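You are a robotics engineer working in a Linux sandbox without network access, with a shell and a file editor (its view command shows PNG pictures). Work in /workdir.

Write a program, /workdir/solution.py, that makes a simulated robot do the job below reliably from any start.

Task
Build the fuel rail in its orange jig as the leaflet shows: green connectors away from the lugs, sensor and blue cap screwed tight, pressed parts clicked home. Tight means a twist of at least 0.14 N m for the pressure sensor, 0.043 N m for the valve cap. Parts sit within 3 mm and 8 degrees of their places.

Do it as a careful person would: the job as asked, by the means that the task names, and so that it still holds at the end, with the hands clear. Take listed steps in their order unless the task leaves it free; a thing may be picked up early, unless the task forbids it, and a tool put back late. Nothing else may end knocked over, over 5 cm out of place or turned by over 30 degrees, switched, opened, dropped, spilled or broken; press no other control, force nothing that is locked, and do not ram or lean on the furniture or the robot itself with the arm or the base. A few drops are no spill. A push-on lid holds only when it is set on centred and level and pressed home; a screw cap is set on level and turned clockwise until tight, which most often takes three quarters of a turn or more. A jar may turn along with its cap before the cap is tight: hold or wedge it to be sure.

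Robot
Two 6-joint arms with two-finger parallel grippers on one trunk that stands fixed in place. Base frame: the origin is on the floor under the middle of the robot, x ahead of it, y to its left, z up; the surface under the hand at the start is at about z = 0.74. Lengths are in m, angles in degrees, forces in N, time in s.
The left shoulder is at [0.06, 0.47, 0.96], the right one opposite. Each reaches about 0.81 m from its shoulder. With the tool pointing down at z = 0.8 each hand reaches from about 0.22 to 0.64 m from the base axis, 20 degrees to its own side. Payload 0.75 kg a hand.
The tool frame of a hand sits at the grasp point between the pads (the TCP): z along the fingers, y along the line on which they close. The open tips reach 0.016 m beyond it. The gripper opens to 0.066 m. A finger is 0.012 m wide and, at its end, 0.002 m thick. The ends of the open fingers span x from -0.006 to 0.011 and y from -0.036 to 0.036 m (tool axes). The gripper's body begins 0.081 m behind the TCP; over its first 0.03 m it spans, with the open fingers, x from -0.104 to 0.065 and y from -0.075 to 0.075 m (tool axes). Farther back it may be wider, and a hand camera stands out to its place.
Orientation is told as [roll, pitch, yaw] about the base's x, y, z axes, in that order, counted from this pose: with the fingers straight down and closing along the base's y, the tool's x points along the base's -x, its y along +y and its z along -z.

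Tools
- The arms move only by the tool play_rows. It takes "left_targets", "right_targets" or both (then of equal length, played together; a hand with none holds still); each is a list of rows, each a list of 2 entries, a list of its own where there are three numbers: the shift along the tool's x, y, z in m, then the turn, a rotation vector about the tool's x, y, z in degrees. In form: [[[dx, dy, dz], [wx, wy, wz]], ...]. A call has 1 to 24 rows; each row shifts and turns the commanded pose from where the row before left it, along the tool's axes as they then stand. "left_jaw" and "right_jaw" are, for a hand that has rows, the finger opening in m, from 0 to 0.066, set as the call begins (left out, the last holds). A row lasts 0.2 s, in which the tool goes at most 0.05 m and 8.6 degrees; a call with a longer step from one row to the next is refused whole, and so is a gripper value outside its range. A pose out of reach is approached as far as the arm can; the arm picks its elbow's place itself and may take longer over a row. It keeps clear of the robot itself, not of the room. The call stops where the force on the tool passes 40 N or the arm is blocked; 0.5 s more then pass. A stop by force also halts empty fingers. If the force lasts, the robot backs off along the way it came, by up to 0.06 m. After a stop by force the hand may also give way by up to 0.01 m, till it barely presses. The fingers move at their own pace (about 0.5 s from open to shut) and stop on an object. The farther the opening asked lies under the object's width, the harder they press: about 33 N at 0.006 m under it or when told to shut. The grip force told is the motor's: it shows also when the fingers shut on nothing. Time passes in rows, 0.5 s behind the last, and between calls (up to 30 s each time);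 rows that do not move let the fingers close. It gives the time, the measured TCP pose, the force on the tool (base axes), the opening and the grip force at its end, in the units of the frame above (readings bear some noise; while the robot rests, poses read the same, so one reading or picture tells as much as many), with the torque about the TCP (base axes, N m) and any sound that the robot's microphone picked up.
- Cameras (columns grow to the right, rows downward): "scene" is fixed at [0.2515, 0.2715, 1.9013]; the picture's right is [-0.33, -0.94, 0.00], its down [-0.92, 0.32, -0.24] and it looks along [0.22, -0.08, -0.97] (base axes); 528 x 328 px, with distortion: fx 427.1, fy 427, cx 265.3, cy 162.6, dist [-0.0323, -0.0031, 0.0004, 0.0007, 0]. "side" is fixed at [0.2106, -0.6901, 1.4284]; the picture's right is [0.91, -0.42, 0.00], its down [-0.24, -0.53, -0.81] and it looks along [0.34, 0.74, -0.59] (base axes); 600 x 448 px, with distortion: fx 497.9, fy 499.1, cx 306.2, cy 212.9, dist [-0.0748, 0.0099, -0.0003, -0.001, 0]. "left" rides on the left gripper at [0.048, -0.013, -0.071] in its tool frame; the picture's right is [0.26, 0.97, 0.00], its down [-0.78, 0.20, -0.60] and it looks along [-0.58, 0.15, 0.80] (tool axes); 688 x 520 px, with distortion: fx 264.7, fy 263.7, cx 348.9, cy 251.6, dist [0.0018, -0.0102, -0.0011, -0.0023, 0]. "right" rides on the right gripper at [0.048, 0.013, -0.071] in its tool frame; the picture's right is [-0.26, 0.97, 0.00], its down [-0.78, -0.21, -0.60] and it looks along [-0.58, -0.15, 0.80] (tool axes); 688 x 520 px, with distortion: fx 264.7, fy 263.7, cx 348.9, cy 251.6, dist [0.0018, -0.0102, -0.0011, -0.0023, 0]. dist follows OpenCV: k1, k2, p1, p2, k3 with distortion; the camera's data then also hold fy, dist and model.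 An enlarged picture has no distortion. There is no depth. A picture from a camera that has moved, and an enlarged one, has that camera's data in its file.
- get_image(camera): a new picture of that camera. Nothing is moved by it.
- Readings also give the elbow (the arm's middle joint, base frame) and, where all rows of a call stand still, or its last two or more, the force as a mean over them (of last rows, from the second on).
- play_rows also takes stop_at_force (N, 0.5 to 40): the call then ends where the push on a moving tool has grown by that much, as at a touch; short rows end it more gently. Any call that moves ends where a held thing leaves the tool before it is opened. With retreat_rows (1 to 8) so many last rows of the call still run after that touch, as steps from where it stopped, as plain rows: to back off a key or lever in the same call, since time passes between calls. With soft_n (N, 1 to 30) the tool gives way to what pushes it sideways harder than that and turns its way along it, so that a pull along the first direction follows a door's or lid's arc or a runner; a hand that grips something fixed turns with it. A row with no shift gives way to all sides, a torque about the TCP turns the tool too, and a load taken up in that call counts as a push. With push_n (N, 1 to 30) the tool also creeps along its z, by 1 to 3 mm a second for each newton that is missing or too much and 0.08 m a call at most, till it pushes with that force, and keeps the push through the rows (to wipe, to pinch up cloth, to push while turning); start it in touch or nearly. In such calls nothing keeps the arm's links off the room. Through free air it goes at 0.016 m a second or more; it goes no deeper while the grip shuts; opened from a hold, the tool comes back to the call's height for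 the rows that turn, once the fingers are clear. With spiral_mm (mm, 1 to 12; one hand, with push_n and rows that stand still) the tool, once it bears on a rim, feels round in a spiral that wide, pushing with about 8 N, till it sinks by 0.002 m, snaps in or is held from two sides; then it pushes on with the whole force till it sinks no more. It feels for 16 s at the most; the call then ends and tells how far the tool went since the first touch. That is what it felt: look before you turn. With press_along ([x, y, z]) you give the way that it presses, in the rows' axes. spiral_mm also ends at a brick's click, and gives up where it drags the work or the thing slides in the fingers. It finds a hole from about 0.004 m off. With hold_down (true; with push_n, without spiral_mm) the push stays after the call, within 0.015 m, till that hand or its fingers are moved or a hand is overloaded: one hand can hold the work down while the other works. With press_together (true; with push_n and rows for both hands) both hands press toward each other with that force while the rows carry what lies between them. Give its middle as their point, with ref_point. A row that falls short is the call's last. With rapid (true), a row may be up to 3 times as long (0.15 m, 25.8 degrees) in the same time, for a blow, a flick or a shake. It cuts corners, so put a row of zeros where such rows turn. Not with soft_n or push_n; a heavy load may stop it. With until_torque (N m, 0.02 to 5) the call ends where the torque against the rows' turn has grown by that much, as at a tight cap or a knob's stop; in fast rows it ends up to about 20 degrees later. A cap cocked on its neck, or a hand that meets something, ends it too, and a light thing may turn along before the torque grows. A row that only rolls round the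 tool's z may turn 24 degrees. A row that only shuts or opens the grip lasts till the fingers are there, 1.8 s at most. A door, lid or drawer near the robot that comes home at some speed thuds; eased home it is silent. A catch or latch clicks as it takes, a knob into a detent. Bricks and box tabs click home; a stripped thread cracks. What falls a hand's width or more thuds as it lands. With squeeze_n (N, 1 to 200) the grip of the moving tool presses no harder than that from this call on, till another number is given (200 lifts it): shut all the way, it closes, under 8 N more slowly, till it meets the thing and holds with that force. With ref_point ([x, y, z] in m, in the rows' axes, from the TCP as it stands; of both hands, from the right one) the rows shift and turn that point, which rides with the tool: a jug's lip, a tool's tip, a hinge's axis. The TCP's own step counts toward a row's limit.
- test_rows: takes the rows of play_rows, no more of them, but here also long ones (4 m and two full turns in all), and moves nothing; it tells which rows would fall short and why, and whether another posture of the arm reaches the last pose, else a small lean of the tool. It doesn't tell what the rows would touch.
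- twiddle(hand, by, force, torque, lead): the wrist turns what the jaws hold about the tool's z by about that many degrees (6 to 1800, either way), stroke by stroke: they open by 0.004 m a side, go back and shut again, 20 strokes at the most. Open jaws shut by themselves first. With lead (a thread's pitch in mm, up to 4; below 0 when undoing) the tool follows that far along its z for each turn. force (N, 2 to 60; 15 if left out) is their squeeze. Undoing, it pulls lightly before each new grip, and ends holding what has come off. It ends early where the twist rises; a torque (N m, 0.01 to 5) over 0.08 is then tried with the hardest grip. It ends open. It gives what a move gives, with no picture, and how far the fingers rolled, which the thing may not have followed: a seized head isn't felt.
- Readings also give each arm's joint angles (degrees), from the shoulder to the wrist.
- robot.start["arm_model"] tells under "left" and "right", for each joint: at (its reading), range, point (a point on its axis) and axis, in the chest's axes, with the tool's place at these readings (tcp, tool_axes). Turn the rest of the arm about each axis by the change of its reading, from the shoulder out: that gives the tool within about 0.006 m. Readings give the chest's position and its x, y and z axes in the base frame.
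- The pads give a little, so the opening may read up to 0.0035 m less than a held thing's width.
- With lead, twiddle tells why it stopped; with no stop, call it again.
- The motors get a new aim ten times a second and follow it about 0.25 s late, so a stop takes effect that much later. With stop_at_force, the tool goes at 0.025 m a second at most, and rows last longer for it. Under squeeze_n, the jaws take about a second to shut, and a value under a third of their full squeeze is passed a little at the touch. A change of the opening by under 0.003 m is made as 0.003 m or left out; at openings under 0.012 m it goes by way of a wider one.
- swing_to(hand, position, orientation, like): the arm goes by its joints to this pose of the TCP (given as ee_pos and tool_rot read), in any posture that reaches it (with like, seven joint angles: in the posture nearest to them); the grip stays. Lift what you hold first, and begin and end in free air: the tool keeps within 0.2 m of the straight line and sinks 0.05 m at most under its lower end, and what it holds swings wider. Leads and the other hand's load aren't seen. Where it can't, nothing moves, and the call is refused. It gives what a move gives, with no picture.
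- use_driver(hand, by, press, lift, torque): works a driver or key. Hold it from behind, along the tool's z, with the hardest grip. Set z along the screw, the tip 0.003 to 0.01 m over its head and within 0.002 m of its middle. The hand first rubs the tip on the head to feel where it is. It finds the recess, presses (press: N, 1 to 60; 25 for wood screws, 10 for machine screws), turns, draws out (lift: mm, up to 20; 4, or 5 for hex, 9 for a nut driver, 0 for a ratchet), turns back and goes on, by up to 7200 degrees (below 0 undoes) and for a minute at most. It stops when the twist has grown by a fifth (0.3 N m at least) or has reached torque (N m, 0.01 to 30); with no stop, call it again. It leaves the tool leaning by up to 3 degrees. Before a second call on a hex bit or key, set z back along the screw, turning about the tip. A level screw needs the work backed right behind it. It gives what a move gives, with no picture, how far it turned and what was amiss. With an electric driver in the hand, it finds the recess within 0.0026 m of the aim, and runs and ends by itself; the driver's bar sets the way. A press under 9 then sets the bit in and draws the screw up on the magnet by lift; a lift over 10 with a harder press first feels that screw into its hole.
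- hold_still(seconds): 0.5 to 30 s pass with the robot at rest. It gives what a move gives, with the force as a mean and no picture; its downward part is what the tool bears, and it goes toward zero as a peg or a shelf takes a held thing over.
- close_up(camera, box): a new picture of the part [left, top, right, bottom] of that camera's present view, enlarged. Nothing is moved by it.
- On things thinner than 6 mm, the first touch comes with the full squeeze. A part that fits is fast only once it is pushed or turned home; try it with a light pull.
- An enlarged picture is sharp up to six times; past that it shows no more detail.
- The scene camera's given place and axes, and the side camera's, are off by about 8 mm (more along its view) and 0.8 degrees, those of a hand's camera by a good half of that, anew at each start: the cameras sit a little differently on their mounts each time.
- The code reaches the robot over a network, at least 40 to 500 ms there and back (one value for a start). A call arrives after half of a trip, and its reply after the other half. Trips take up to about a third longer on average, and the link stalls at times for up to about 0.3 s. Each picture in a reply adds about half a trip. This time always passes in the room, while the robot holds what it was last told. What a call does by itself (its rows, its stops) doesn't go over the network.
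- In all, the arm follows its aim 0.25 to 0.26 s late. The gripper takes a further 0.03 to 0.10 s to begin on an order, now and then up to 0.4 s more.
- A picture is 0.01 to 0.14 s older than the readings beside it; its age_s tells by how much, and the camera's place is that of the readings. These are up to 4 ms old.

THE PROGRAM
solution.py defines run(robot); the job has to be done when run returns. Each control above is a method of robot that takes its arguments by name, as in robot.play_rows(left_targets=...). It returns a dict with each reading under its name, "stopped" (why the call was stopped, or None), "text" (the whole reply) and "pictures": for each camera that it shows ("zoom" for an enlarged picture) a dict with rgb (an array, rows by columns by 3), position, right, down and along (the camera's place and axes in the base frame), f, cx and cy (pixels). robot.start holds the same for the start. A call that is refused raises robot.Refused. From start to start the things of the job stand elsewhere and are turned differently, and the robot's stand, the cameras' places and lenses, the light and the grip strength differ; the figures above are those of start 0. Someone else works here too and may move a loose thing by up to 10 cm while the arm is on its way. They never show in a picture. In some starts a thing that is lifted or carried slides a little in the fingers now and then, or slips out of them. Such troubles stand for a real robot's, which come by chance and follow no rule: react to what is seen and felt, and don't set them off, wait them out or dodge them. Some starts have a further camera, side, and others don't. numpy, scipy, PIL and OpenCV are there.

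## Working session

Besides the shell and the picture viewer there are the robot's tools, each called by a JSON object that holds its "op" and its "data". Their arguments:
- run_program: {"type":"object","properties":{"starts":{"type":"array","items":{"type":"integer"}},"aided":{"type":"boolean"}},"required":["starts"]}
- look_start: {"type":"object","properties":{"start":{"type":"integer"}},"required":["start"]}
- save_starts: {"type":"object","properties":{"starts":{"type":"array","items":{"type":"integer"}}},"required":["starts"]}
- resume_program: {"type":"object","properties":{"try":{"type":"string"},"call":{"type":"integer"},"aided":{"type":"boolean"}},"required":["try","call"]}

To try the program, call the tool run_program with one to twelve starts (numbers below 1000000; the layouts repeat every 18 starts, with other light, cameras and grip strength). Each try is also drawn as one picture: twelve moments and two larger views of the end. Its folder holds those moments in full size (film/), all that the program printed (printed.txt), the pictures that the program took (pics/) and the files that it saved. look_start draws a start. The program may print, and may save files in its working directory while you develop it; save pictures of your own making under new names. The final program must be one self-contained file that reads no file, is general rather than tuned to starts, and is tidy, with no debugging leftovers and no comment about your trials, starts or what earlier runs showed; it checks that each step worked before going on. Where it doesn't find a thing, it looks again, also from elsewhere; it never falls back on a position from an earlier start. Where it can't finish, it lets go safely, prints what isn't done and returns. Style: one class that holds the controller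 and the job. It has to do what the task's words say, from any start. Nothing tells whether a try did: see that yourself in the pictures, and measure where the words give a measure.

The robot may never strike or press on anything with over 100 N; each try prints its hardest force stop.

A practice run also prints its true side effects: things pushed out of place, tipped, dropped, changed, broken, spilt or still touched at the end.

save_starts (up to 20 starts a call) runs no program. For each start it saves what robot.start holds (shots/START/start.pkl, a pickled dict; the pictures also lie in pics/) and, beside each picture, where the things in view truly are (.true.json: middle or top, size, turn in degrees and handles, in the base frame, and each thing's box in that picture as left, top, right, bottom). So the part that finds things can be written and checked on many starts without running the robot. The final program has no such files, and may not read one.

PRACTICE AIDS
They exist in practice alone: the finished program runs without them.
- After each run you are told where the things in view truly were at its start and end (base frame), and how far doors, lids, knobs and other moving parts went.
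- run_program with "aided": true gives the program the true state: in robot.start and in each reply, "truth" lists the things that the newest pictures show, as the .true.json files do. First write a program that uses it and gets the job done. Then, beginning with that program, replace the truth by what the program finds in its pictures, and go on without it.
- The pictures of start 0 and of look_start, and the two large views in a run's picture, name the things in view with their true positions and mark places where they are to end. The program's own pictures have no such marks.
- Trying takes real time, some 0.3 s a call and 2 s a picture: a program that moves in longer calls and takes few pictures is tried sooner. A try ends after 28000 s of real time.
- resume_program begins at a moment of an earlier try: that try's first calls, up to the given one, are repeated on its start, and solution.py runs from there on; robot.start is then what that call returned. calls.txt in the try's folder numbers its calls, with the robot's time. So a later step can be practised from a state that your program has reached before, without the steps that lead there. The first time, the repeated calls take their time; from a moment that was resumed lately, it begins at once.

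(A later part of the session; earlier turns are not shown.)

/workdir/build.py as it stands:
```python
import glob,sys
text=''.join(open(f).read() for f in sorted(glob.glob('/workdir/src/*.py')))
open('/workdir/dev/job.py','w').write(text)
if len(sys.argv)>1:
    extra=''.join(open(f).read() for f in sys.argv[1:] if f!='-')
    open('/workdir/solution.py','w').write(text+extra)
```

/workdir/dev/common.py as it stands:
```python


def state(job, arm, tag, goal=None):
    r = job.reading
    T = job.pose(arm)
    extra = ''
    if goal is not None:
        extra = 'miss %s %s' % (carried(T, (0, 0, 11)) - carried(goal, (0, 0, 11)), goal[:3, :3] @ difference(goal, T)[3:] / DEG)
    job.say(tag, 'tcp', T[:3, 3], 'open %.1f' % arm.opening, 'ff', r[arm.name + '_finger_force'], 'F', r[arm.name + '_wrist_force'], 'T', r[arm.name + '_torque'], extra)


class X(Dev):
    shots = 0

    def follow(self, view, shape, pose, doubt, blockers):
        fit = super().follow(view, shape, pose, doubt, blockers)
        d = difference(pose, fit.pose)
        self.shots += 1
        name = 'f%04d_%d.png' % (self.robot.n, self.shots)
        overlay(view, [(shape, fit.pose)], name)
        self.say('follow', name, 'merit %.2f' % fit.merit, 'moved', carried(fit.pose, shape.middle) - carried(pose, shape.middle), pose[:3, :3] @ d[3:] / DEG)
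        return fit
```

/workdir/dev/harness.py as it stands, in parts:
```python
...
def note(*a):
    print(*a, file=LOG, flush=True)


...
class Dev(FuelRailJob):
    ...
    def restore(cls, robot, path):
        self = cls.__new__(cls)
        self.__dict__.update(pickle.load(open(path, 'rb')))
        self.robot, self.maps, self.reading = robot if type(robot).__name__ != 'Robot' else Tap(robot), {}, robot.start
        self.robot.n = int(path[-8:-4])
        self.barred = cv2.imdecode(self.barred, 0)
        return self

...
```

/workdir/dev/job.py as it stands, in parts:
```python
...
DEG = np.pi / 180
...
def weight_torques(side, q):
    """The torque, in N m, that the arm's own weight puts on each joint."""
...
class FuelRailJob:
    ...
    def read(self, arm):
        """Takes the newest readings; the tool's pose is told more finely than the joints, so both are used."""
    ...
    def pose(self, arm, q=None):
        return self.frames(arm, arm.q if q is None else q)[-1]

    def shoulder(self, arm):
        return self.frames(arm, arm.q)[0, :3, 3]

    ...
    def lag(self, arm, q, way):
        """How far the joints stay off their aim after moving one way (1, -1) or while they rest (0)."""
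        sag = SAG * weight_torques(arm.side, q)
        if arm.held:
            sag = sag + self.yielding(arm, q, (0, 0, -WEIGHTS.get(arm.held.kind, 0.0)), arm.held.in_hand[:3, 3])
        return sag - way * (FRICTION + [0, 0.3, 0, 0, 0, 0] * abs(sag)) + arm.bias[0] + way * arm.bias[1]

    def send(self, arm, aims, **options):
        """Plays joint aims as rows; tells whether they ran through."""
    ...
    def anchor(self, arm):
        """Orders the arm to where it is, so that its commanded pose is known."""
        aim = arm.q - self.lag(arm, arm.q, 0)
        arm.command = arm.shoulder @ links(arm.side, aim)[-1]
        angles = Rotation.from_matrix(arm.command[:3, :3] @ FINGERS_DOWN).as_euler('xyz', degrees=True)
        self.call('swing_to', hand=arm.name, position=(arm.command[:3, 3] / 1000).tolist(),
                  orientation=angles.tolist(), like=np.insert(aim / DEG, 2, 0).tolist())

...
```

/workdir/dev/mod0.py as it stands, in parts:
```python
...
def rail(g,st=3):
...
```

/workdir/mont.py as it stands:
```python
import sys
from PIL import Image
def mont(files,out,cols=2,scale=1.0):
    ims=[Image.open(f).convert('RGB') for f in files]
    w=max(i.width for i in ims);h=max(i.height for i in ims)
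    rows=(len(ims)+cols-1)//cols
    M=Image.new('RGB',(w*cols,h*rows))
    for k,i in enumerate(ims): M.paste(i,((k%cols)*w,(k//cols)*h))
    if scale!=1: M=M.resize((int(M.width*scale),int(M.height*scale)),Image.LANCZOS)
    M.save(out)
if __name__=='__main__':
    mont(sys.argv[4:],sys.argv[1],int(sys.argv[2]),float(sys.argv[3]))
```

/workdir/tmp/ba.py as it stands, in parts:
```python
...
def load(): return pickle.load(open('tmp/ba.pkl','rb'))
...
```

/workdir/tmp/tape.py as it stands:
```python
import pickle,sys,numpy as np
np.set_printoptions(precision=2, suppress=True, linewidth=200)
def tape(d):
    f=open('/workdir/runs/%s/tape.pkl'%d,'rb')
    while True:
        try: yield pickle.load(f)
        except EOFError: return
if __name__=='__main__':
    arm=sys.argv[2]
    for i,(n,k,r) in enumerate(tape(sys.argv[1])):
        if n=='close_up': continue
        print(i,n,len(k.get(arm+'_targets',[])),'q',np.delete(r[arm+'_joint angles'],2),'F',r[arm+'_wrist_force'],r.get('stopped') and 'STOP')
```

```bash
cd /workdir/runs/016_start0 && grep -v '#' log.txt | cut -c1-150
```

```text
lift False q [ 38.35  65.53  39.51 -18.59  46.53  27.15] lag [ 15.8    0.61 -10.03] F [ 7.5 -6.   0.6] 10
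up False q [ 38.35  65.52  39.9  -18.76  45.53  27.24] lag [ 8.5   1.28 -0.62] F [12.4 -8.2 -0.3] 15
in False q [ 38.36  62.43  45.31 -18.92  45.84  27.81] lag [ 3.15 -0.4  -0.37] F [-2.1  3.1 -0.3] 4
up False q [ 38.3   62.43  45.31 -18.81  45.34  27.62] lag [ 8.58  0.87 -0.14] F [10.4 -7.6  0.1] 13
in True q [ 38.27  58.85  51.31 -19.    45.64  27.93] lag [ 2.76 -0.42  0.09] F [ 26.4 -20.5 -13.3] 36
up False q [ 38.21  58.53  51.02 -18.82  45.81  27.69] lag [8.19 0.57 0.52] F [-13.9  11.4  -0.1] 18
in True q [ 38.01  55.1   57.74 -19.39  44.92  27.94] lag [ 2.54 -0.01 -0.45] F [ 24.1 -18.4 -11.5] 32
up False q [ 38.    55.04  57.79 -19.41  44.62  27.73] lag [9.46 0.91 0.03] F [-12.9  10.6  -1.3] 17
in True q [ 37.99  50.6   65.33 -19.79  44.32  27.64] lag [ 2.81 -0.43 -0.36] F [ 22.3 -16.4 -12.7] 30
up False q [ 37.99  49.98  65.31 -19.9   43.89  27.63] lag [ 9.07  0.82 -0.12] F [ 0.  -0.5 -2.2] 2
in True q [ 37.71  45.04  73.71 -20.41  43.49  27.61] lag [ 1.95 -0.08 -0.62] F [ 21.3 -13.8 -10.9] 28
to 74 True q [ 37.68  29.13  74.16 -20.56  40.8   27.42] lag [2.5  0.48 0.43] F [  7.2  -4.8 -11.4] 14
   -1 -1 True q [ 37.67  26.88  72.35 -20.7   40.92  27.29] lag [2.6  0.69 0.55] F [  3.2  -1.4 -13.2] 14
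   -1 1 True q [ 37.64  24.41  73.66 -20.49  40.55  26.94] lag [2.33 0.15 0.08] F [ 20.7 -16.1  -2. ] 26
   1 1 True q [ 37.67  24.56  75.13 -20.5   40.28  26.81] lag [-0.69  0.31  0.16] F [ 1.6 -2.7  2.4] 4
   1 -1 True q [ 37.67  25.11  73.1  -20.5   40.38  26.32] lag [-0.28  0.48  0.55] F [-18.8  14.   -9.7] 25
to 62 True q [ 37.82  34.57  62.31 -20.19  46.79  27.65] lag [-0.64  1.31 -0.05] F [-20.6  16.4  -9.4] 28
   -1 -1 True q [ 37.78  32.31  60.63 -20.43  46.63  27.37] lag [2.75 0.83 0.28] F [  3.3  -2.1 -14. ] 15
   -1 1 True q [ 37.8   30.17  61.35 -20.49  46.55  27.22] lag [ 2.82 -0.43  0.38] F [ 23.7 -18.1  -1.1] 30
   1 1 True q [ 37.82  30.57  62.63 -20.79  46.33  27.32] lag [-0.35  0.12  0.21] F [-1.1  1.2  0.8] 2
   1 -1 True q [ 37.87  30.9   61.04 -20.86  46.33  27.37] lag [-0.41  0.93  0.46] F [-18.9  16.  -10.3] 27
to 54 True q [ 37.78  38.68  53.91 -20.49  51.    27.73] lag [-0.48  0.91  0.17] F [-22.2  18.1  -9. ] 30
   -1 -1 True q [ 37.84  38.6   52.01 -20.78  51.12  27.62] lag [5.03 0.62 0.56] F [ 25.8 -20.9 -10.9] 35
   -1 1 True q [ 37.86  38.92  53.52 -20.78  51.3   27.5 ] lag [5.41 0.34 0.6 ] F [ 5.9 -5.2  0. ] 8
   1 1 True q [ 37.86  43.88  55.98 -20.61  50.97  27.31] lag [4.3  1.29 0.05] F [ 3.4 -2.5  1.4] 4
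   1 -1 True q [ 37.88  48.61  55.99 -20.78  50.52  27.36] lag [ 4.1   2.49 -0.11] F [-21.8  17.7  -2.6] 28
to 48 False q [ 37.67  48.65  48.59 -19.8   54.6   27.73] lag [9.35 1.59 0.77] F [-20.5  16.8  -6.2] 27
   -1 -1 False q [ 37.66  48.65  48.72 -19.9   53.92  27.72] lag [ 5.27  2.62 -0.31] F [-20.3  15.2  -5.4] 26
   -1 1 False q [ 37.66  48.65  49.42 -19.69  53.53  27.63] lag [ 5.25 -0.49 -0.06] F [-19.2  14.9  -5.2] 25
   1 1 True q [ 37.66  48.87  50.32 -20.01  53.01  27.61] lag [-0.38 -0.31 -0.21] F [ 2.  -1.6  1.8] 3
   1 -1 True q [ 37.64  49.33  47.84 -20.09  52.93  27.3 ] lag [-0.12 -0.    0.25] F [-24.7  19.3  -5.5] 32
to 43 False q [ 37.71  49.32  45.42 -20.79  54.11  27.73] lag [ 7.57  3.42 -2.22] F [ 7.6 -6.1  1.6] 10
   -1 -1 False q [ 37.7   49.25  43.44 -20.51  54.04  27.38] lag [5.23 0.53 0.32] F [ 8.5 -5.6  0.3] 10
   -1 1 False q [ 37.69  49.24  43.79 -20.49  54.24  27.12] lag [ 5.28 -0.83  0.58] F [ 6.  -5.1 -0.1] 8
   1 1 True q [ 37.69  49.43  44.41 -20.69  53.93  27.11] lag [-0.38 -0.57  0.04] F [ 1.5 -0.2  1.7] 2
   1 -1 True q [ 37.7   49.46  42.98 -20.78  53.58  27.02] lag [-0.52  1.07  0.02] F [-24.2  18.   -8. ] 31
to 38 False q [ 37.8   49.39  39.26 -20.4   57.97  27.71] lag [ 5.19  2.26 -0.86] F [ 9.8 -8.6  1.6] 13
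   -1 -1 False q [ 37.73  49.34  39.73 -20.38  57.23  27.71] lag [ 5.26  2.97 -0.33] F [-11.1   8.7  -5.4] 15
   -1 1 False q [ 37.79  49.37  40.21 -20.53  57.11  27.72] lag [ 5.31 -0.69  0.27] F [ 9.2 -8.2  0.9] 12
   1 1 True q [ 37.78  49.49  40.48 -20.48  57.38  27.42] lag [-0.44 -0.91  0.62] F [-2.3  0.9  0.3] 2
   1 -1 True q [ 37.77  49.59  38.22 -20.62  57.41  27.51] lag [-0.45  0.23  0.41] F [-26.9  23.   -8.7] 36
to 74 True q [-1.62 29.93 74.1   3.23 41.2  -4.37] lag [0.3  0.82 0.65] F [-19.2   0.   -1. ] 19
   -1 -1 True q [-1.83 28.55 72.82  3.81 41.1  -4.98] lag [2.77 0.96 0.12] F [-1.1  0.  -8.9] 9
   -1 1 True q [-1.96 27.17 74.1   4.2  40.89 -5.38] lag [ 2.74 -0.15  0.01] F [23.4 -0.9  0.9] 23
   1 1 True q [-2.14 28.76 75.13  4.64 40.89 -6.18] lag [ 0.43 -0.4   0.2 ] F [ 1.2 -0.5  4.2] 4
   1 -1 True q [-2.17 30.06 74.21  4.74 40.58 -6.24] lag [ 0.17  1.31 -0.1 ] F [-20.8   1.5  -0.4] 21
to 62 True q [-1.78 35.87 62.55  3.63 46.5  -4.97] lag [ 0.3   1.28 -0.54] F [-25.3  -0.1  -4.2] 26
   -1 -1 True q [-1.84 34.56 61.13  3.88 46.41 -5.13] lag [2.98 0.82 0.12] F [-0.1  0.1 -7. ] 7
   -1 1 True q [-1.84 33.28 62.42  3.94 46.3  -5.25] lag [ 2.97 -0.13  0.1 ] F [27.7 -0.8  3.4] 28
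   1 1 True q [-1.87 34.77 63.76  4.18 45.91 -5.5 ] lag [ 0.42 -0.09 -0.18] F [1.7 0.2 4.2] 5
   1 -1 True q [-1.88 36.09 62.59  4.21 45.92 -5.51] lag [0.26 1.07 0.21] F [-23.5   1.1  -1.7] 24
to 54 True q [-1.69 39.71 54.57  3.09 50.58 -4.59] lag [ 0.19  1.31 -0.46] F [-27.4  -0.5  -5. ] 28
   -1 -1 True q [-1.68 38.05 53.81  3.21 50.4  -4.58] lag [2.7  1.47 0.04] F [-0.1  0.4 -7.3] 7
   -1 1 True q [-1.75 36.45 55.58  3.33 50.   -4.7 ] lag [ 2.73  0.35 -0.19] F [30.2  0.1  2.5] 30
   1 1 True q [-1.81 37.79 57.13  3.49 49.72 -4.98] lag [ 0.3   0.13 -0.07] F [4.7 0.2 7.3] 9
   1 -1 True q [-1.84 39.13 56.03  3.57 49.43 -5.11] lag [ 0.32  1.14 -0.09] F [-26.6   1.2  -3.6] 27
to 48 True q [-1.56 42.83 48.23  2.91 53.92 -4.21] lag [ 0.33  0.97 -0.12] F [-30.8   0.6  -6.3] 31
   -1 -1 True q [-1.57 41.5  46.4   3.   54.03 -4.23] lag [3.09 0.41 0.33] F [17.1 -0.7 -1. ] 17
   -1 1 True q [-1.59 40.24 47.61  2.97 53.81 -4.23] lag [ 3.14 -0.2  -0.01] F [33.6 -0.9  4. ] 34
   1 1 True q [-1.64 41.25 50.01  3.29 53.04 -4.38] lag [ 0.    0.98 -0.56] F [-8.7  0.1  1. ] 9
   1 -1 True q [-1.66 42.54 48.73  3.41 53.05 -4.48] lag [0.3  0.96 0.22] F [-19.7   0.8  -2.1] 20
to 43 True q [-1.64 44.76 44.5   2.91 55.29 -4.16] lag [-0.21  2.24 -1.25] F [-31.1  -0.7  -5. ] 32
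   -1 -1 True q [-1.64 43.8  42.22  2.99 55.84 -4.17] lag [ 3.49 -0.04  0.77] F [ 3.7  0.2 -6.9] 8
   -1 1 True q [-1.66 42.27 43.92  2.99 55.59 -4.19] lag [ 2.91  0.27 -0.03] F [36.5 -0.6  6.3] 37
   1 1 True q [-1.64 43.93 44.79  3.01 55.51 -4.18] lag [ 0.67 -0.55  0.12] F [4.1 0.4 4.2] 6
   1 -1 True q [-1.65 45.45 43.12  3.11 55.81 -4.21] lag [0.55 0.57 0.51] F [-30.3   1.3  -4.8] 31
to 38 True q [-1.64 47.56 38.98  3.1  58.4  -4.82] lag [ 0.11  1.72 -0.65] F [-34.   -1.2  -6.9] 35
   -1 -1 True q [-1.63 46.4  37.19  3.07 58.63 -4.79] lag [3.34 0.45 0.45] F [-1.2 -0.4 -8.3] 8
   -1 1 True q [-1.65 45.12 38.3   3.08 58.5  -4.8 ] lag [ 3.19 -0.32  0.08] F [35.8  0.   4.6] 36
   1 1 True q [-1.68 46.67 39.4   3.28 58.49 -4.89] lag [ 0.59 -0.32  0.2 ] F [-4.9 -0.5  1.7] 5
   1 -1 True q [-1.68 48.16 37.74  3.4  58.82 -4.96] lag [0.54 0.58 0.53] F [-32.3   1.1  -5.9] 33
```

```bash
cd /workdir/runs/016_start0 && grep  '#' log.txt | cut -c1-200; cd /workdir; python3 - <<'EOF'
import sys; sys.path.insert(0,'tmp')
from tape import *
T=list(tape('016_start0'))
for i in (23,24): print(i,T[i][2]['text'][:1500],'\n',T[i][2]['stopped'])
EOF
```

```text
   #120 play_rows: stopped in row 4 (left hand): the force on the tool passed its limit at 40 N (the readings are from after the stop); the commanded pose is now the measured one
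   #121 play_rows: stopped in row 3 (left hand): the force on the tool passed its limit at 40 N (the readings are from after the stop); the commanded pose is now the measured one
   #122 play_rows: stopped in row 6 (left hand): the force on the tool passed its limit at 40 N (the readings are from after the stop); the commanded pose is now the measured one
   #123 play_rows: stopped in row 5 (left hand): the force on the tool passed its limit at 40 N (the readings are from after the stop); the commanded pose is now the measured one
   #125 play_rows: stopped in row 5 (left hand): the force on the tool passed its limit at 40 N (the readings are from after the stop); the commanded pose is now the measured one
   #127 play_rows: stopped in row 3 (left hand): the force on the tool passed its limit at 40 N (the readings are from after the stop); the commanded pose is now the measured one
   #129 play_rows: stopped in row 5 (left hand): the force on the tool passed its limit at 40 N (the readings are from after the stop); the commanded pose is now the measured one
   #146 play_rows: stopped in row 8 (left hand): the force on the tool passed its limit at 40 N (the readings are from after the stop); the commanded pose is now the measured one
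   #147 play_rows: stopped in row 4 (left hand): the force on the tool passed its limit at 40 N (the readings are from after the stop); the commanded pose is now the measured one
   #148 play_rows: stopped in row 3 (left hand): the force on the tool passed its limit at 40 N (the readings are from after the stop); the commanded pose is now the measured one
   #151 play_rows: stopped in row 8 (left hand): the force on the tool passed its limit at 40 N (the readings are from after the stop); the commanded pose is now the measured one
   #152 play_rows: stopped in row 5 (left hand): the force on the tool passed its limit at 40 N (the readings are from after the stop); the commanded pose is now the measured one
   #153 play_rows: stopped in row 5 (left hand): the force on the tool passed its limit at 40 N (the readings are from after the stop); the commanded pose is now the measured one
   #156 play_rows: stopped in row 9 (left hand): the force on the tool passed its limit at 40 N (the readings are from after the stop); the commanded pose is now the measured one
   #157 play_rows: stopped in row 4 (left hand): the force on the tool passed its limit at 40 N (the readings are from after the stop); the commanded pose is now the measured one
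   #158 play_rows: stopped in row 5 (left hand): the force on the tool passed its limit at 40 N (the readings are from after the stop); the commanded pose is now the measured one
   #161 play_rows: stopped in row 5 (left hand): the force on the tool passed its limit at 40 N (the readings are from after the stop); the commanded pose is now the measured one
   #162 play_rows: stopped in row 4 (left hand): the force on the tool passed its limit at 40 N (the readings are from after the stop); the commanded pose is now the measured one
   #163 play_rows: stopped in row 3 (left hand): the force on the tool passed its limit at 40 N (the readings are from after the stop); the commanded pose is now the measured one
   #164 play_rows: stopped in row 4 (left hand): the force on the tool passed its limit at 40 N (the readings are from after the stop); the commanded pose is now the measured one
   #165 play_rows: stopped in row 4 (left hand): the force on the tool passed its limit at 40 N (the readings are from after the stop); the commanded pose is now the measured one
   #166 play_rows: stopped in row 3 (left hand): the force on the tool passed its limit at 40 N (the readings are from after the stop); the commanded pose is now the measured one
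23 clock: 280.6
left_ee_pos: [0.6093, 0.1129, 0.9922]
left_tool_rot: [3.9, -40.8, -19.2]
left_wrist_force: [-22.2, 18.1, -9.0]
left_torque: [-0.11, -0.22, -0.14]
left_grip_width: 0.0208
left_finger_force: 32.9
left_joint angles: [37.8, 38.7, 0.0, 53.9, -20.5, 51.0, 27.7]
left_elbow: [0.2449, 0.3261, 1.1571]
right_ee_pos: [0.2715, -0.6007, 1.0097]
right_tool_rot: [3.4, 0.2, 2.1]
right_wrist_force: [2.6, -1.9, 2.4]
right_torque: [0.16, 0.19, 0.03]
right_grip_width: 0.0659
right_finger_force: 0.0
right_joint angles: [-33.8, -18.5, 0.0, 118.9, 2.7, 81.8, -36.4]
right_elbow: [0.0279, -0.4479, 1.2631]
left joints allow a turn about the tool's z of: [200.0, -140.0]
chest position: [0.0001, -0.0001, 0.9599]
chest axes: [[1.0, 0.0, -0.0001], [0.0, 1.0, 0.0], [0.0001, 0.0, 1.0]]
stops so far: 8, the hardest at 40 N 
 None
24 clock: 282.7
left_ee_pos: [0.6133, 0.11, 1.0071]
left_tool_rot: [3.6, -42.6, -19.1]
left_wrist_force: [25.8, -20.9, -10.9]
left_torque: [0.33, 0.29, 0.14]
left_grip_width: 0.0208
left_finger_force: 32.9
left_joint angles: [37.8, 38.6, 0.0, 52.0, -20.8, 51.1, 27.6]
left_elbow: [0.2451, 0.3269, 1.157]
right_ee_pos: [0.2714, -0.6007, 1.0096]
right_tool_rot: [3.4, 0.2, 2.1]
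right_wrist_force: [2.4, -1.5, 1.1]
right_torque: [0.08, 0.17, 0.0]
right_grip_width: 0.0659
right_finger_force: 0.1
right_joint angles: [-33.8, -18.5, 0.0, 119.0, 2.7, 81.8, -36.4]
right_elbow: [0.0279, -0.4479, 1.2631]
left joints allow a turn about the tool's z of: [200.0, -140.0]
chest position: [0.0001, -0.0001, 0.9599]
chest axes: [[1.0, 0.0, -0.0001], [0.0, 1.0, 0.0], [0.0001, 0.0, 1.0]]
stops so far: 8, the hardest at 40 N 
 None
```

```bash
cd /workdir && cat > dev/exp6.py <<'EOF'


def trial(robot):
    job = X.restore(robot, '/workdir/runs/015_start0/state0118.pkl')
    arm = job.arms[0]
    job.anchor(arm)
    aim = arm.q - job.lag(arm, arm.q, 0)
    note('sag', job.lag(arm, arm.q, 0) / DEG, 'bias', arm.bias / DEG, 'errors', arm.errors[6:12] / DEG)

    def show(ok):
        F = np.array(job.reading[arm.name + '_wrist_force'])
        note(ok, 'aim', (aim / DEG)[[1, 2, 4]], 'q', (arm.q / DEG)[[1, 2, 4]], 'lag', ((arm.q - aim) / DEG)[[1, 2, 4]], 'F', F, '%.0f' % np.linalg.norm(F), job.reading['left_torque'], 'z %.1f' % job.pose(arm)[2, 3])
    show(True)
    for k in range(16):
        aim[1] -= 0.4 * DEG
        ok = job.send(arm, [aim])
        show(ok)
        if not ok:
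            job.anchor(arm)
            aim = arm.q - job.lag(arm, arm.q, 0)
            aim[2] -= 0.6 * DEG
    for k in range(3):
        aims = [aim - np.array([0, 1, 0, 0, 0, 0]) * (j + 1) * 0.3 * (k + 1) * DEG for j in range(4)]
        aim = aims[-1]
        show(job.send(arm, aims))
EOF
python3 build.py dev/harness.py dev/common.py dev/exp6.py
```

```text
(no output)
```

{"op": "resume_program", "data": {"try": "runs/015_start0", "call": 118}}

```text
start 0: the program ran to its end; ended at 265 s after 22 calls; force stops 4, the hardest at 40 N; side effects: rail tube is still touched; rail tube does not stay where it was left; picture: runs/017_start0/film.png
truly, at the start (base frame, m): fuel rail middle [0.651, 0.078, 0.769], turned -92.0 degrees; cushion ring middle [0.419, 0.633, 0.745], turned -69.0 degrees; nozzle cap middle [0.299, 0.193, 0.749], turned 174.0 degrees; cushion ring middle [0.304, 0.501, 0.745], turned -59.0 degrees; nozzle cap middle [0.716, 0.389, 0.749], turned -104.0 degrees; cushion ring middle [0.407, 0.381, 0.745], turned 162.0 degrees; nozzle cap middle [0.467, 0.475, 0.749], turned -146.0 degrees; cushion ring middle [0.358, 0.268, 0.745], turned 109.0 degrees; nozzle cap middle [0.678, 0.458, 0.749], turned 116.0 degrees; fuel injector middle [0.4, 0.186, 0.748], turned 147.0 degrees; fuel injector middle [0.495, 0.054, 0.756], turned 116.0 degrees; fuel injector middle [0.597, 0.461, 0.748], turned 35.0 degrees; fuel injector middle [0.419, 0.126, 0.748], turned -84.0 degrees; pressure sensor middle [0.621, -0.342, 0.752], turned -95.0 degrees; pulse damper middle [0.577, 0.14, 0.756], turned -104.0 degrees; mounting bush middle [0.612, -0.294, 0.749], turned -178.0 degrees
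truly, at the end (base frame, m): fuel rail middle [0.655, 0.077, 0.796], turned -90.0 degrees; cushion ring middle [0.419, 0.633, 0.745], turned -69.0 degrees; nozzle cap middle [0.299, 0.193, 0.749], turned 174.0 degrees; cushion ring middle [0.304, 0.501, 0.745], turned -59.0 degrees; nozzle cap middle [0.716, 0.389, 0.749], turned -104.0 degrees; cushion ring middle [0.407, 0.381, 0.745], turned 162.0 degrees; nozzle cap middle [0.467, 0.475, 0.749], turned -146.0 degrees; cushion ring middle [0.358, 0.268, 0.745], turned 109.0 degrees; nozzle cap middle [0.678, 0.458, 0.749], turned 116.0 degrees; fuel injector middle [0.4, 0.186, 0.748], turned 147.0 degrees; fuel injector middle [0.495, 0.054, 0.756], turned 116.0 degrees; fuel injector middle [0.597, 0.461, 0.748], turned 35.0 degrees; fuel injector middle [0.419, 0.126, 0.748], turned -84.0 degrees; pressure sensor middle [0.621, -0.342, 0.752], turned -95.0 degrees; pulse damper middle [0.577, 0.14, 0.756], turned -104.0 degrees; mounting bush middle [0.612, -0.294, 0.749], turned -178.0 degrees
```

```bash
cd /workdir/runs/017_start0 && cat log.txt | cut -c1-190
```

```text
sag [0.   2.49 0.63 0.27 0.35 0.01] bias [[-0.   -0.02  0.01 -0.01  0.01  0.01]
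 [ 0.   -0.02 -0.01 -0.01  0.01 -0.01]] errors [0.27 0.28 0.03 2.03 0.25 2.39]
True aim [63.1  39.15 44.33] q [65.59 39.79 44.68] lag [2.49 0.63 0.35] F [-17.7  14.5  -3.6] 23 [-0.13, -0.26, -0.09] z 41.4
True aim [62.7  39.15 44.33] q [65.61 39.62 44.91] lag [2.9  0.46 0.58] F [-14.2  11.2  -6.1] 19 [-0.19, -0.24, -0.08] z 41.9
True aim [62.3  39.15 44.33] q [65.59 39.39 45.08] lag [3.29 0.24 0.75] F [-11.2  10.   -7. ] 17 [-0.21, -0.05, -0.09] z 43.4
True aim [61.9  39.15 44.33] q [65.57 39.63 44.43] lag [3.67 0.47 0.1 ] F [ 11.4  -9.1 -11.2] 18 [-0.09, -0.09, -0.06] z 43.0
True aim [61.5  39.15 44.33] q [65.53 39.51 45.02] lag [4.03 0.36 0.69] F [ -1.5   1.1 -11.9] 12 [-0.12, -0.28, -0.14] z 43.4
True aim [61.1  39.15 44.33] q [65.46 39.5  45.01] lag [4.36 0.34 0.68] F [  3.   -1.2 -12.8] 13 [-0.18, -0.12, -0.08] z 44.3
   #125 play_rows: stopped in row 1 (left hand): the force on the tool passed its limit at 40 N (the readings are from after the stop); the commanded pose is now the measured one
False aim [60.7  39.15 44.33] q [65.45 39.18 44.9 ] lag [4.74 0.03 0.57] F [ 8.5 -6.8 -0.5] 11 [0.18, 0.31, 0.08] z 46.8
True aim [62.56 37.82 44.72] q [65.47 37.88 45.6 ] lag [2.91 0.05 0.88] F [-15.7  12.9  -4.4] 21 [-0.16, -0.24, -0.05] z 54.3
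True aim [62.16 37.82 44.72] q [65.42 37.98 45.22] lag [3.26 0.15 0.5 ] F [ 21.1 -17.4  -7.8] 28 [0.3, 0.2, 0.07] z 54.9
True aim [61.76 37.82 44.72] q [65.42 37.69 45.31] lag [ 3.66 -0.14  0.6 ] F [ 23.  -19.1  -8.7] 31 [0.14, 0.3, 0.1] z 56.7
True aim [61.36 37.82 44.72] q [65.38 37.9  45.1 ] lag [4.01 0.07 0.38] F [ 17.6 -14.1 -12.2] 26 [-0.13, -0.26, -0.14] z 56.0
   #131 play_rows: stopped in row 1 (left hand): the force on the tool passed its limit at 40 N (the readings are from after the stop); the commanded pose is now the measured one
False aim [60.96 37.82 44.72] q [65.34 37.93 45.35] lag [4.38 0.11 0.63] F [ 3.  -2.4 -0.6] 4 [-0.1, 0.05, -0.01] z 55.8
True aim [62.45 36.71 44.98] q [65.37 37.31 45.72] lag [2.92 0.6  0.74] F [-14.1  11.5  -7. ] 19 [-0.2, -0.18, -0.09] z 59.2
True aim [62.05 36.71 44.98] q [65.33 37.7  44.93] lag [ 3.28  0.99 -0.05] F [ 25.2 -20.1  -9.8] 34 [0.21, 0.34, 0.1] z 58.4
True aim [61.65 36.71 44.98] q [65.28 37.71 45.49] lag [3.63 1.   0.51] F [ -5.7   4.6 -11. ] 13 [-0.16, -0.27, -0.07] z 57.9
True aim [61.25 36.71 44.98] q [65.25 37.3  45.61] lag [4.   0.59 0.63] F [  4.4  -3.6 -11.3] 13 [-0.04, 0.02, -0.02] z 61.0
True aim [60.85 36.71 44.98] q [65.23 36.42 46.03] lag [ 4.38 -0.28  1.05] F [ 24.1 -19.6 -12.2] 33 [0.26, 0.18, 0.12] z 66.6
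True aim [59.65 36.71 44.98] q [65.21 36.41 46.13] lag [ 5.56 -0.29  1.15] F [ 18.1 -14.5  -5.9] 24 [0.23, 0.12, 0.08] z 66.6
True aim [57.25 36.71 44.98] q [65.19 36.12 46.42] lag [ 7.93 -0.59  1.44] F [ 19.5 -16.7 -13.2] 29 [0.34, 0.23, 0.09] z 68.2
   #140 play_rows: stopped in row 3 (left hand): the force on the tool passed its limit at 40 N (the readings are from after the stop); the commanded pose is now the measured one
False aim [53.65 36.71 44.98] q [65.18 36.39 46.29] lag [11.53 -0.32  1.31] F [ 9.3 -7.2 -1.4] 12 [0.17, 0.34, 0.06] z 66.9
```

```bash
cd /workdir && cat > dev/exp6.py <<'EOF'


def trial(robot):
    job = X.restore(robot, '/workdir/runs/015_start0/state0118.pkl')
    job.robot.n = 140
    arm = job.arms[0]
    job.read(arm)
    job.anchor(arm)

    def show(tag, ok, aim):
        F = np.array(job.reading[arm.name + '_wrist_force'])
        tg = weight_torques(arm.side, arm.q)[1] + 4e-3 * np.linalg.norm((job.pose(arm)[:3, 3] - job.shoulder(arm))[:2])
        note(tag, ok, 'aim', (aim / DEG)[[1, 2, 4]], 'q', (arm.q / DEG)[[1, 2, 4]], 'lag', ((arm.q - aim) / DEG)[[1, 2, 4]], 'F', F, '%.0f' % np.linalg.norm(F), 'tg %.1f' % tg, 'z %.1f' % job.pose(arm)[2, 3])

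    for q2, q3 in ((39, 62), (42, 58), (48, 58), (54, 58)):
        job.anchor(arm)
        goal = arm.q.copy()
        goal[1], goal[2] = q2 * DEG, q3 * DEG
        goal[4] = max(125 * DEG - goal[1] - goal[2], 16 * DEG)
        q0 = arm.q.copy()
        way = np.sign(goal - q0)
        aims = [q0 + (goal - q0) * (k + 1) / 12 - job.lag(arm, goal, way) for k in range(12)]
        show('out', job.send(arm, aims), aims[-1])
        job.anchor(arm)
        q0 = arm.q.copy()
        start = q0 - job.lag(arm, q0, np.array([0, 0, -1, 0, 0, 0]))
        aims = [start - np.array([0, 0.4, 0.2, 0, 0, 0]) * DEG * (k + 1) for k in range(16)]
        show('up ', job.send(arm, aims), aims[-1])
EOF
python3 build.py dev/harness.py dev/common.py dev/exp6.py
```

```text
(no output)
```

{"op": "resume_program", "data": {"try": "runs/016_start0", "call": 140}}

```text
start 0: the program ran to its end; ended at 316 s after 17 calls; force stops 12, the hardest at 40 N; side effects: rail tube is still touched; rail tube does not stay where it was left; picture: runs/018_start0/film.png
truly, at the start (base frame, m): fuel rail middle [0.651, 0.078, 0.769], turned -92.0 degrees; cushion ring middle [0.419, 0.633, 0.745], turned -69.0 degrees; nozzle cap middle [0.299, 0.193, 0.749], turned 174.0 degrees; cushion ring middle [0.304, 0.501, 0.745], turned -59.0 degrees; nozzle cap middle [0.716, 0.389, 0.749], turned -104.0 degrees; cushion ring middle [0.407, 0.381, 0.745], turned 162.0 degrees; nozzle cap middle [0.467, 0.475, 0.749], turned -146.0 degrees; cushion ring middle [0.358, 0.268, 0.745], turned 109.0 degrees; nozzle cap middle [0.678, 0.458, 0.749], turned 116.0 degrees; fuel injector middle [0.4, 0.186, 0.748], turned 147.0 degrees; fuel injector middle [0.495, 0.054, 0.756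], turned 116.0 degrees; fuel injector middle [0.597, 0.461, 0.748], turned 35.0 degrees; fuel injector middle [0.419, 0.126, 0.748], turned -84.0 degrees; pressure sensor middle [0.621, -0.342, 0.752], turned -95.0 degrees; pulse damper middle [0.577, 0.14, 0.756], turned -104.0 degrees; mounting bush middle [0.612, -0.294, 0.749], turned -178.0 degrees
truly, at the end (base frame, m): fuel rail middle [0.663, 0.046, 0.868], turned -103.0 degrees; cushion ring middle [0.419, 0.633, 0.745], turned -69.0 degrees; nozzle cap middle [0.299, 0.193, 0.749], turned 174.0 degrees; cushion ring middle [0.304, 0.501, 0.745], turned -59.0 degrees; nozzle cap middle [0.716, 0.389, 0.749], turned -104.0 degrees; cushion ring middle [0.407, 0.381, 0.745], turned 162.0 degrees; nozzle cap middle [0.467, 0.475, 0.749], turned -146.0 degrees; cushion ring middle [0.358, 0.268, 0.745], turned 109.0 degrees; nozzle cap middle [0.678, 0.458, 0.749], turned 116.0 degrees; fuel injector middle [0.4, 0.186, 0.748], turned 147.0 degrees; fuel injector middle [0.495, 0.054, 0.756], turned 116.0 degrees; fuel injector middle [0.597, 0.461, 0.748], turned 35.0 degrees; fuel injector middle [0.419, 0.126, 0.748], turned -84.0 degrees; pressure sensor middle [0.621, -0.342, 0.752], turned -95.0 degrees; pulse damper middle [0.534, 0.157, 0.762], turned -40.0 degrees; mounting bush middle [0.612, -0.294, 0.749], turned -178.0 degrees
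```

```bash
cd /workdir/runs/018_start0 && cat log.txt | cut -c1-190
```

```text
out True aim [38.13 61.63 23.21] q [39.32 61.64 24.31] lag [1.2  0.01 1.1 ] F [-2.2  1.9  0.6] 3 tg 10.3 z 245.2
   #145 play_rows: stopped in row 14 (left hand): the force on the tool passed its limit at 40 N (the readings are from after the stop); the commanded pose is now the measured one
up  False aim [30.68 57.42 23.74] q [39.26 58.93 25.19] lag [8.58 1.51 1.45] F [-6.   4.5 -3.7] 8 tg 10.3 z 265.3
out True aim [41.09 56.95 24.21] q [41.74 58.33 24.39] lag [0.65 1.38 0.18] F [-8.1  5.8 -0.6] 10 tg 10.5 z 242.0
   #149 play_rows: stopped in row 15 (left hand): the force on the tool passed its limit at 40 N (the readings are from after the stop); the commanded pose is now the measured one
up  False aim [33.17 53.98 23.95] q [41.8  55.71 24.58] lag [8.63 1.73 0.64] F [ 5.7 -4.9  1.4] 8 tg 10.5 z 262.0
out True aim [47.04 57.64 18.21] q [47.91 58.17 18.72] lag [0.86 0.53 0.5 ] F [ 2.7 -2.2  1.9] 4 tg 10.8 z 182.2
   #153 play_rows: stopped in row 16 (left hand): the force on the tool passed its limit at 40 N (the readings are from after the stop); the commanded pose is now the measured one
up  False aim [39.12 53.96 18.14] q [47.8  55.24 18.93] lag [8.68 1.28 0.8 ] F [ 6.1 -5.2 -0.1] 8 tg 10.9 z 207.0
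out True aim [53.02 57.66 15.24] q [54.27 57.87 15.42] lag [1.25 0.2  0.18] F [ 3.3 -1.9  0.4] 4 tg 11.0 z 113.9
   #157 play_rows: stopped in row 13 (left hand): the force on the tool passed its limit at 40 N (the readings are from after the stop); the commanded pose is now the measured one
up  False aim [45.46 53.68 14.95] q [54.17 55.95 15.51] lag [8.71 2.27 0.56] F [ 0.9  0.6 -1. ] 1 tg 11.0 z 129.9
```

```bash
cd /workdir
python3 - <<'EOF'
import json,glob,numpy as np
for S in range(18):
    truth={}
    for f in glob.glob('/workdir/shots/%d/pics/*.true.json'%S):
        for th in json.load(open(f))['things']: truth[tuple(th['centre'])]=th
    r=[t for t in truth.values() if t['name']=='fuel rail'][0]
    c=np.array(r['centre'][:2])*1000
    P=np.array([t['centre'] for t in truth.values() if t['name']!='fuel rail'])*1000
    print(S,c,r['yaw'],'r',[int(np.linalg.norm(c-s)) for s in ((60,470),(60,-470))],'parts x %d..%d y %d..%d'%(P[:,0].min(),P[:,0].max(),P[:,1].min(),P[:,1].max()),len(P))
EOF
python3 mont.py tmp/a.png 3 0.8 shots/{0,1,4,5,10,13}/pics/000_scene.png
```

```text
0 [651.  78.] -92.0 r [709, 805] parts x 299..716 y -342..633 15
1 [610. -98.] -85.0 r [790, 663] parts x 316..706 y -105..396 15
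2 [ 322. -128.] 83.0 r [652, 430] parts x 320..707 y -382..439 15
3 [600. -99.] -94.0 r [784, 655] parts x 273..719 y -614..335 15
4 [ 588. -150.] -90.0 r [814, 617] parts x 278..689 y -550..310 15
5 [660. 145.] -89.0 r [682, 859] parts x 284..701 y -111..545 15
6 [ 595. -223.] -93.0 r [875, 589] parts x 272..699 y -496..350 15
7 [578. -81.] -88.0 r [756, 647] parts x 283..741 y -501..415 15
8 [588.  50.] -90.0 r [674, 741] parts x 329..770 y -168..533 15
9 [628.  70.] -100.0 r [694, 783] parts x 296..758 y -196..597 15
10 [ 653. -173.] 91.0 r [874, 663] parts x 324..721 y -331..273 15
11 [602.  27.] -84.0 r [700, 735] parts x 259..710 y -272..544 15
12 [604. -41.] -89.0 r [746, 692] parts x 257..690 y -461..355 15
13 [ 581. -111.] 80.0 r [780, 632] parts x 310..635 y -591..354 15
14 [ 638. -203.] -94.0 r [887, 636] parts x 254..725 y -592..322 15
15 [617.  98.] -89.0 r [669, 795] parts x 293..692 y -217..593 15
16 [ 608. -188.] -88.0 r [856, 616] parts x 288..688 y -576..213 15
17 [ 577. -203.] -90.0 r [848, 581] parts x 260..685 y -573..380 15
```

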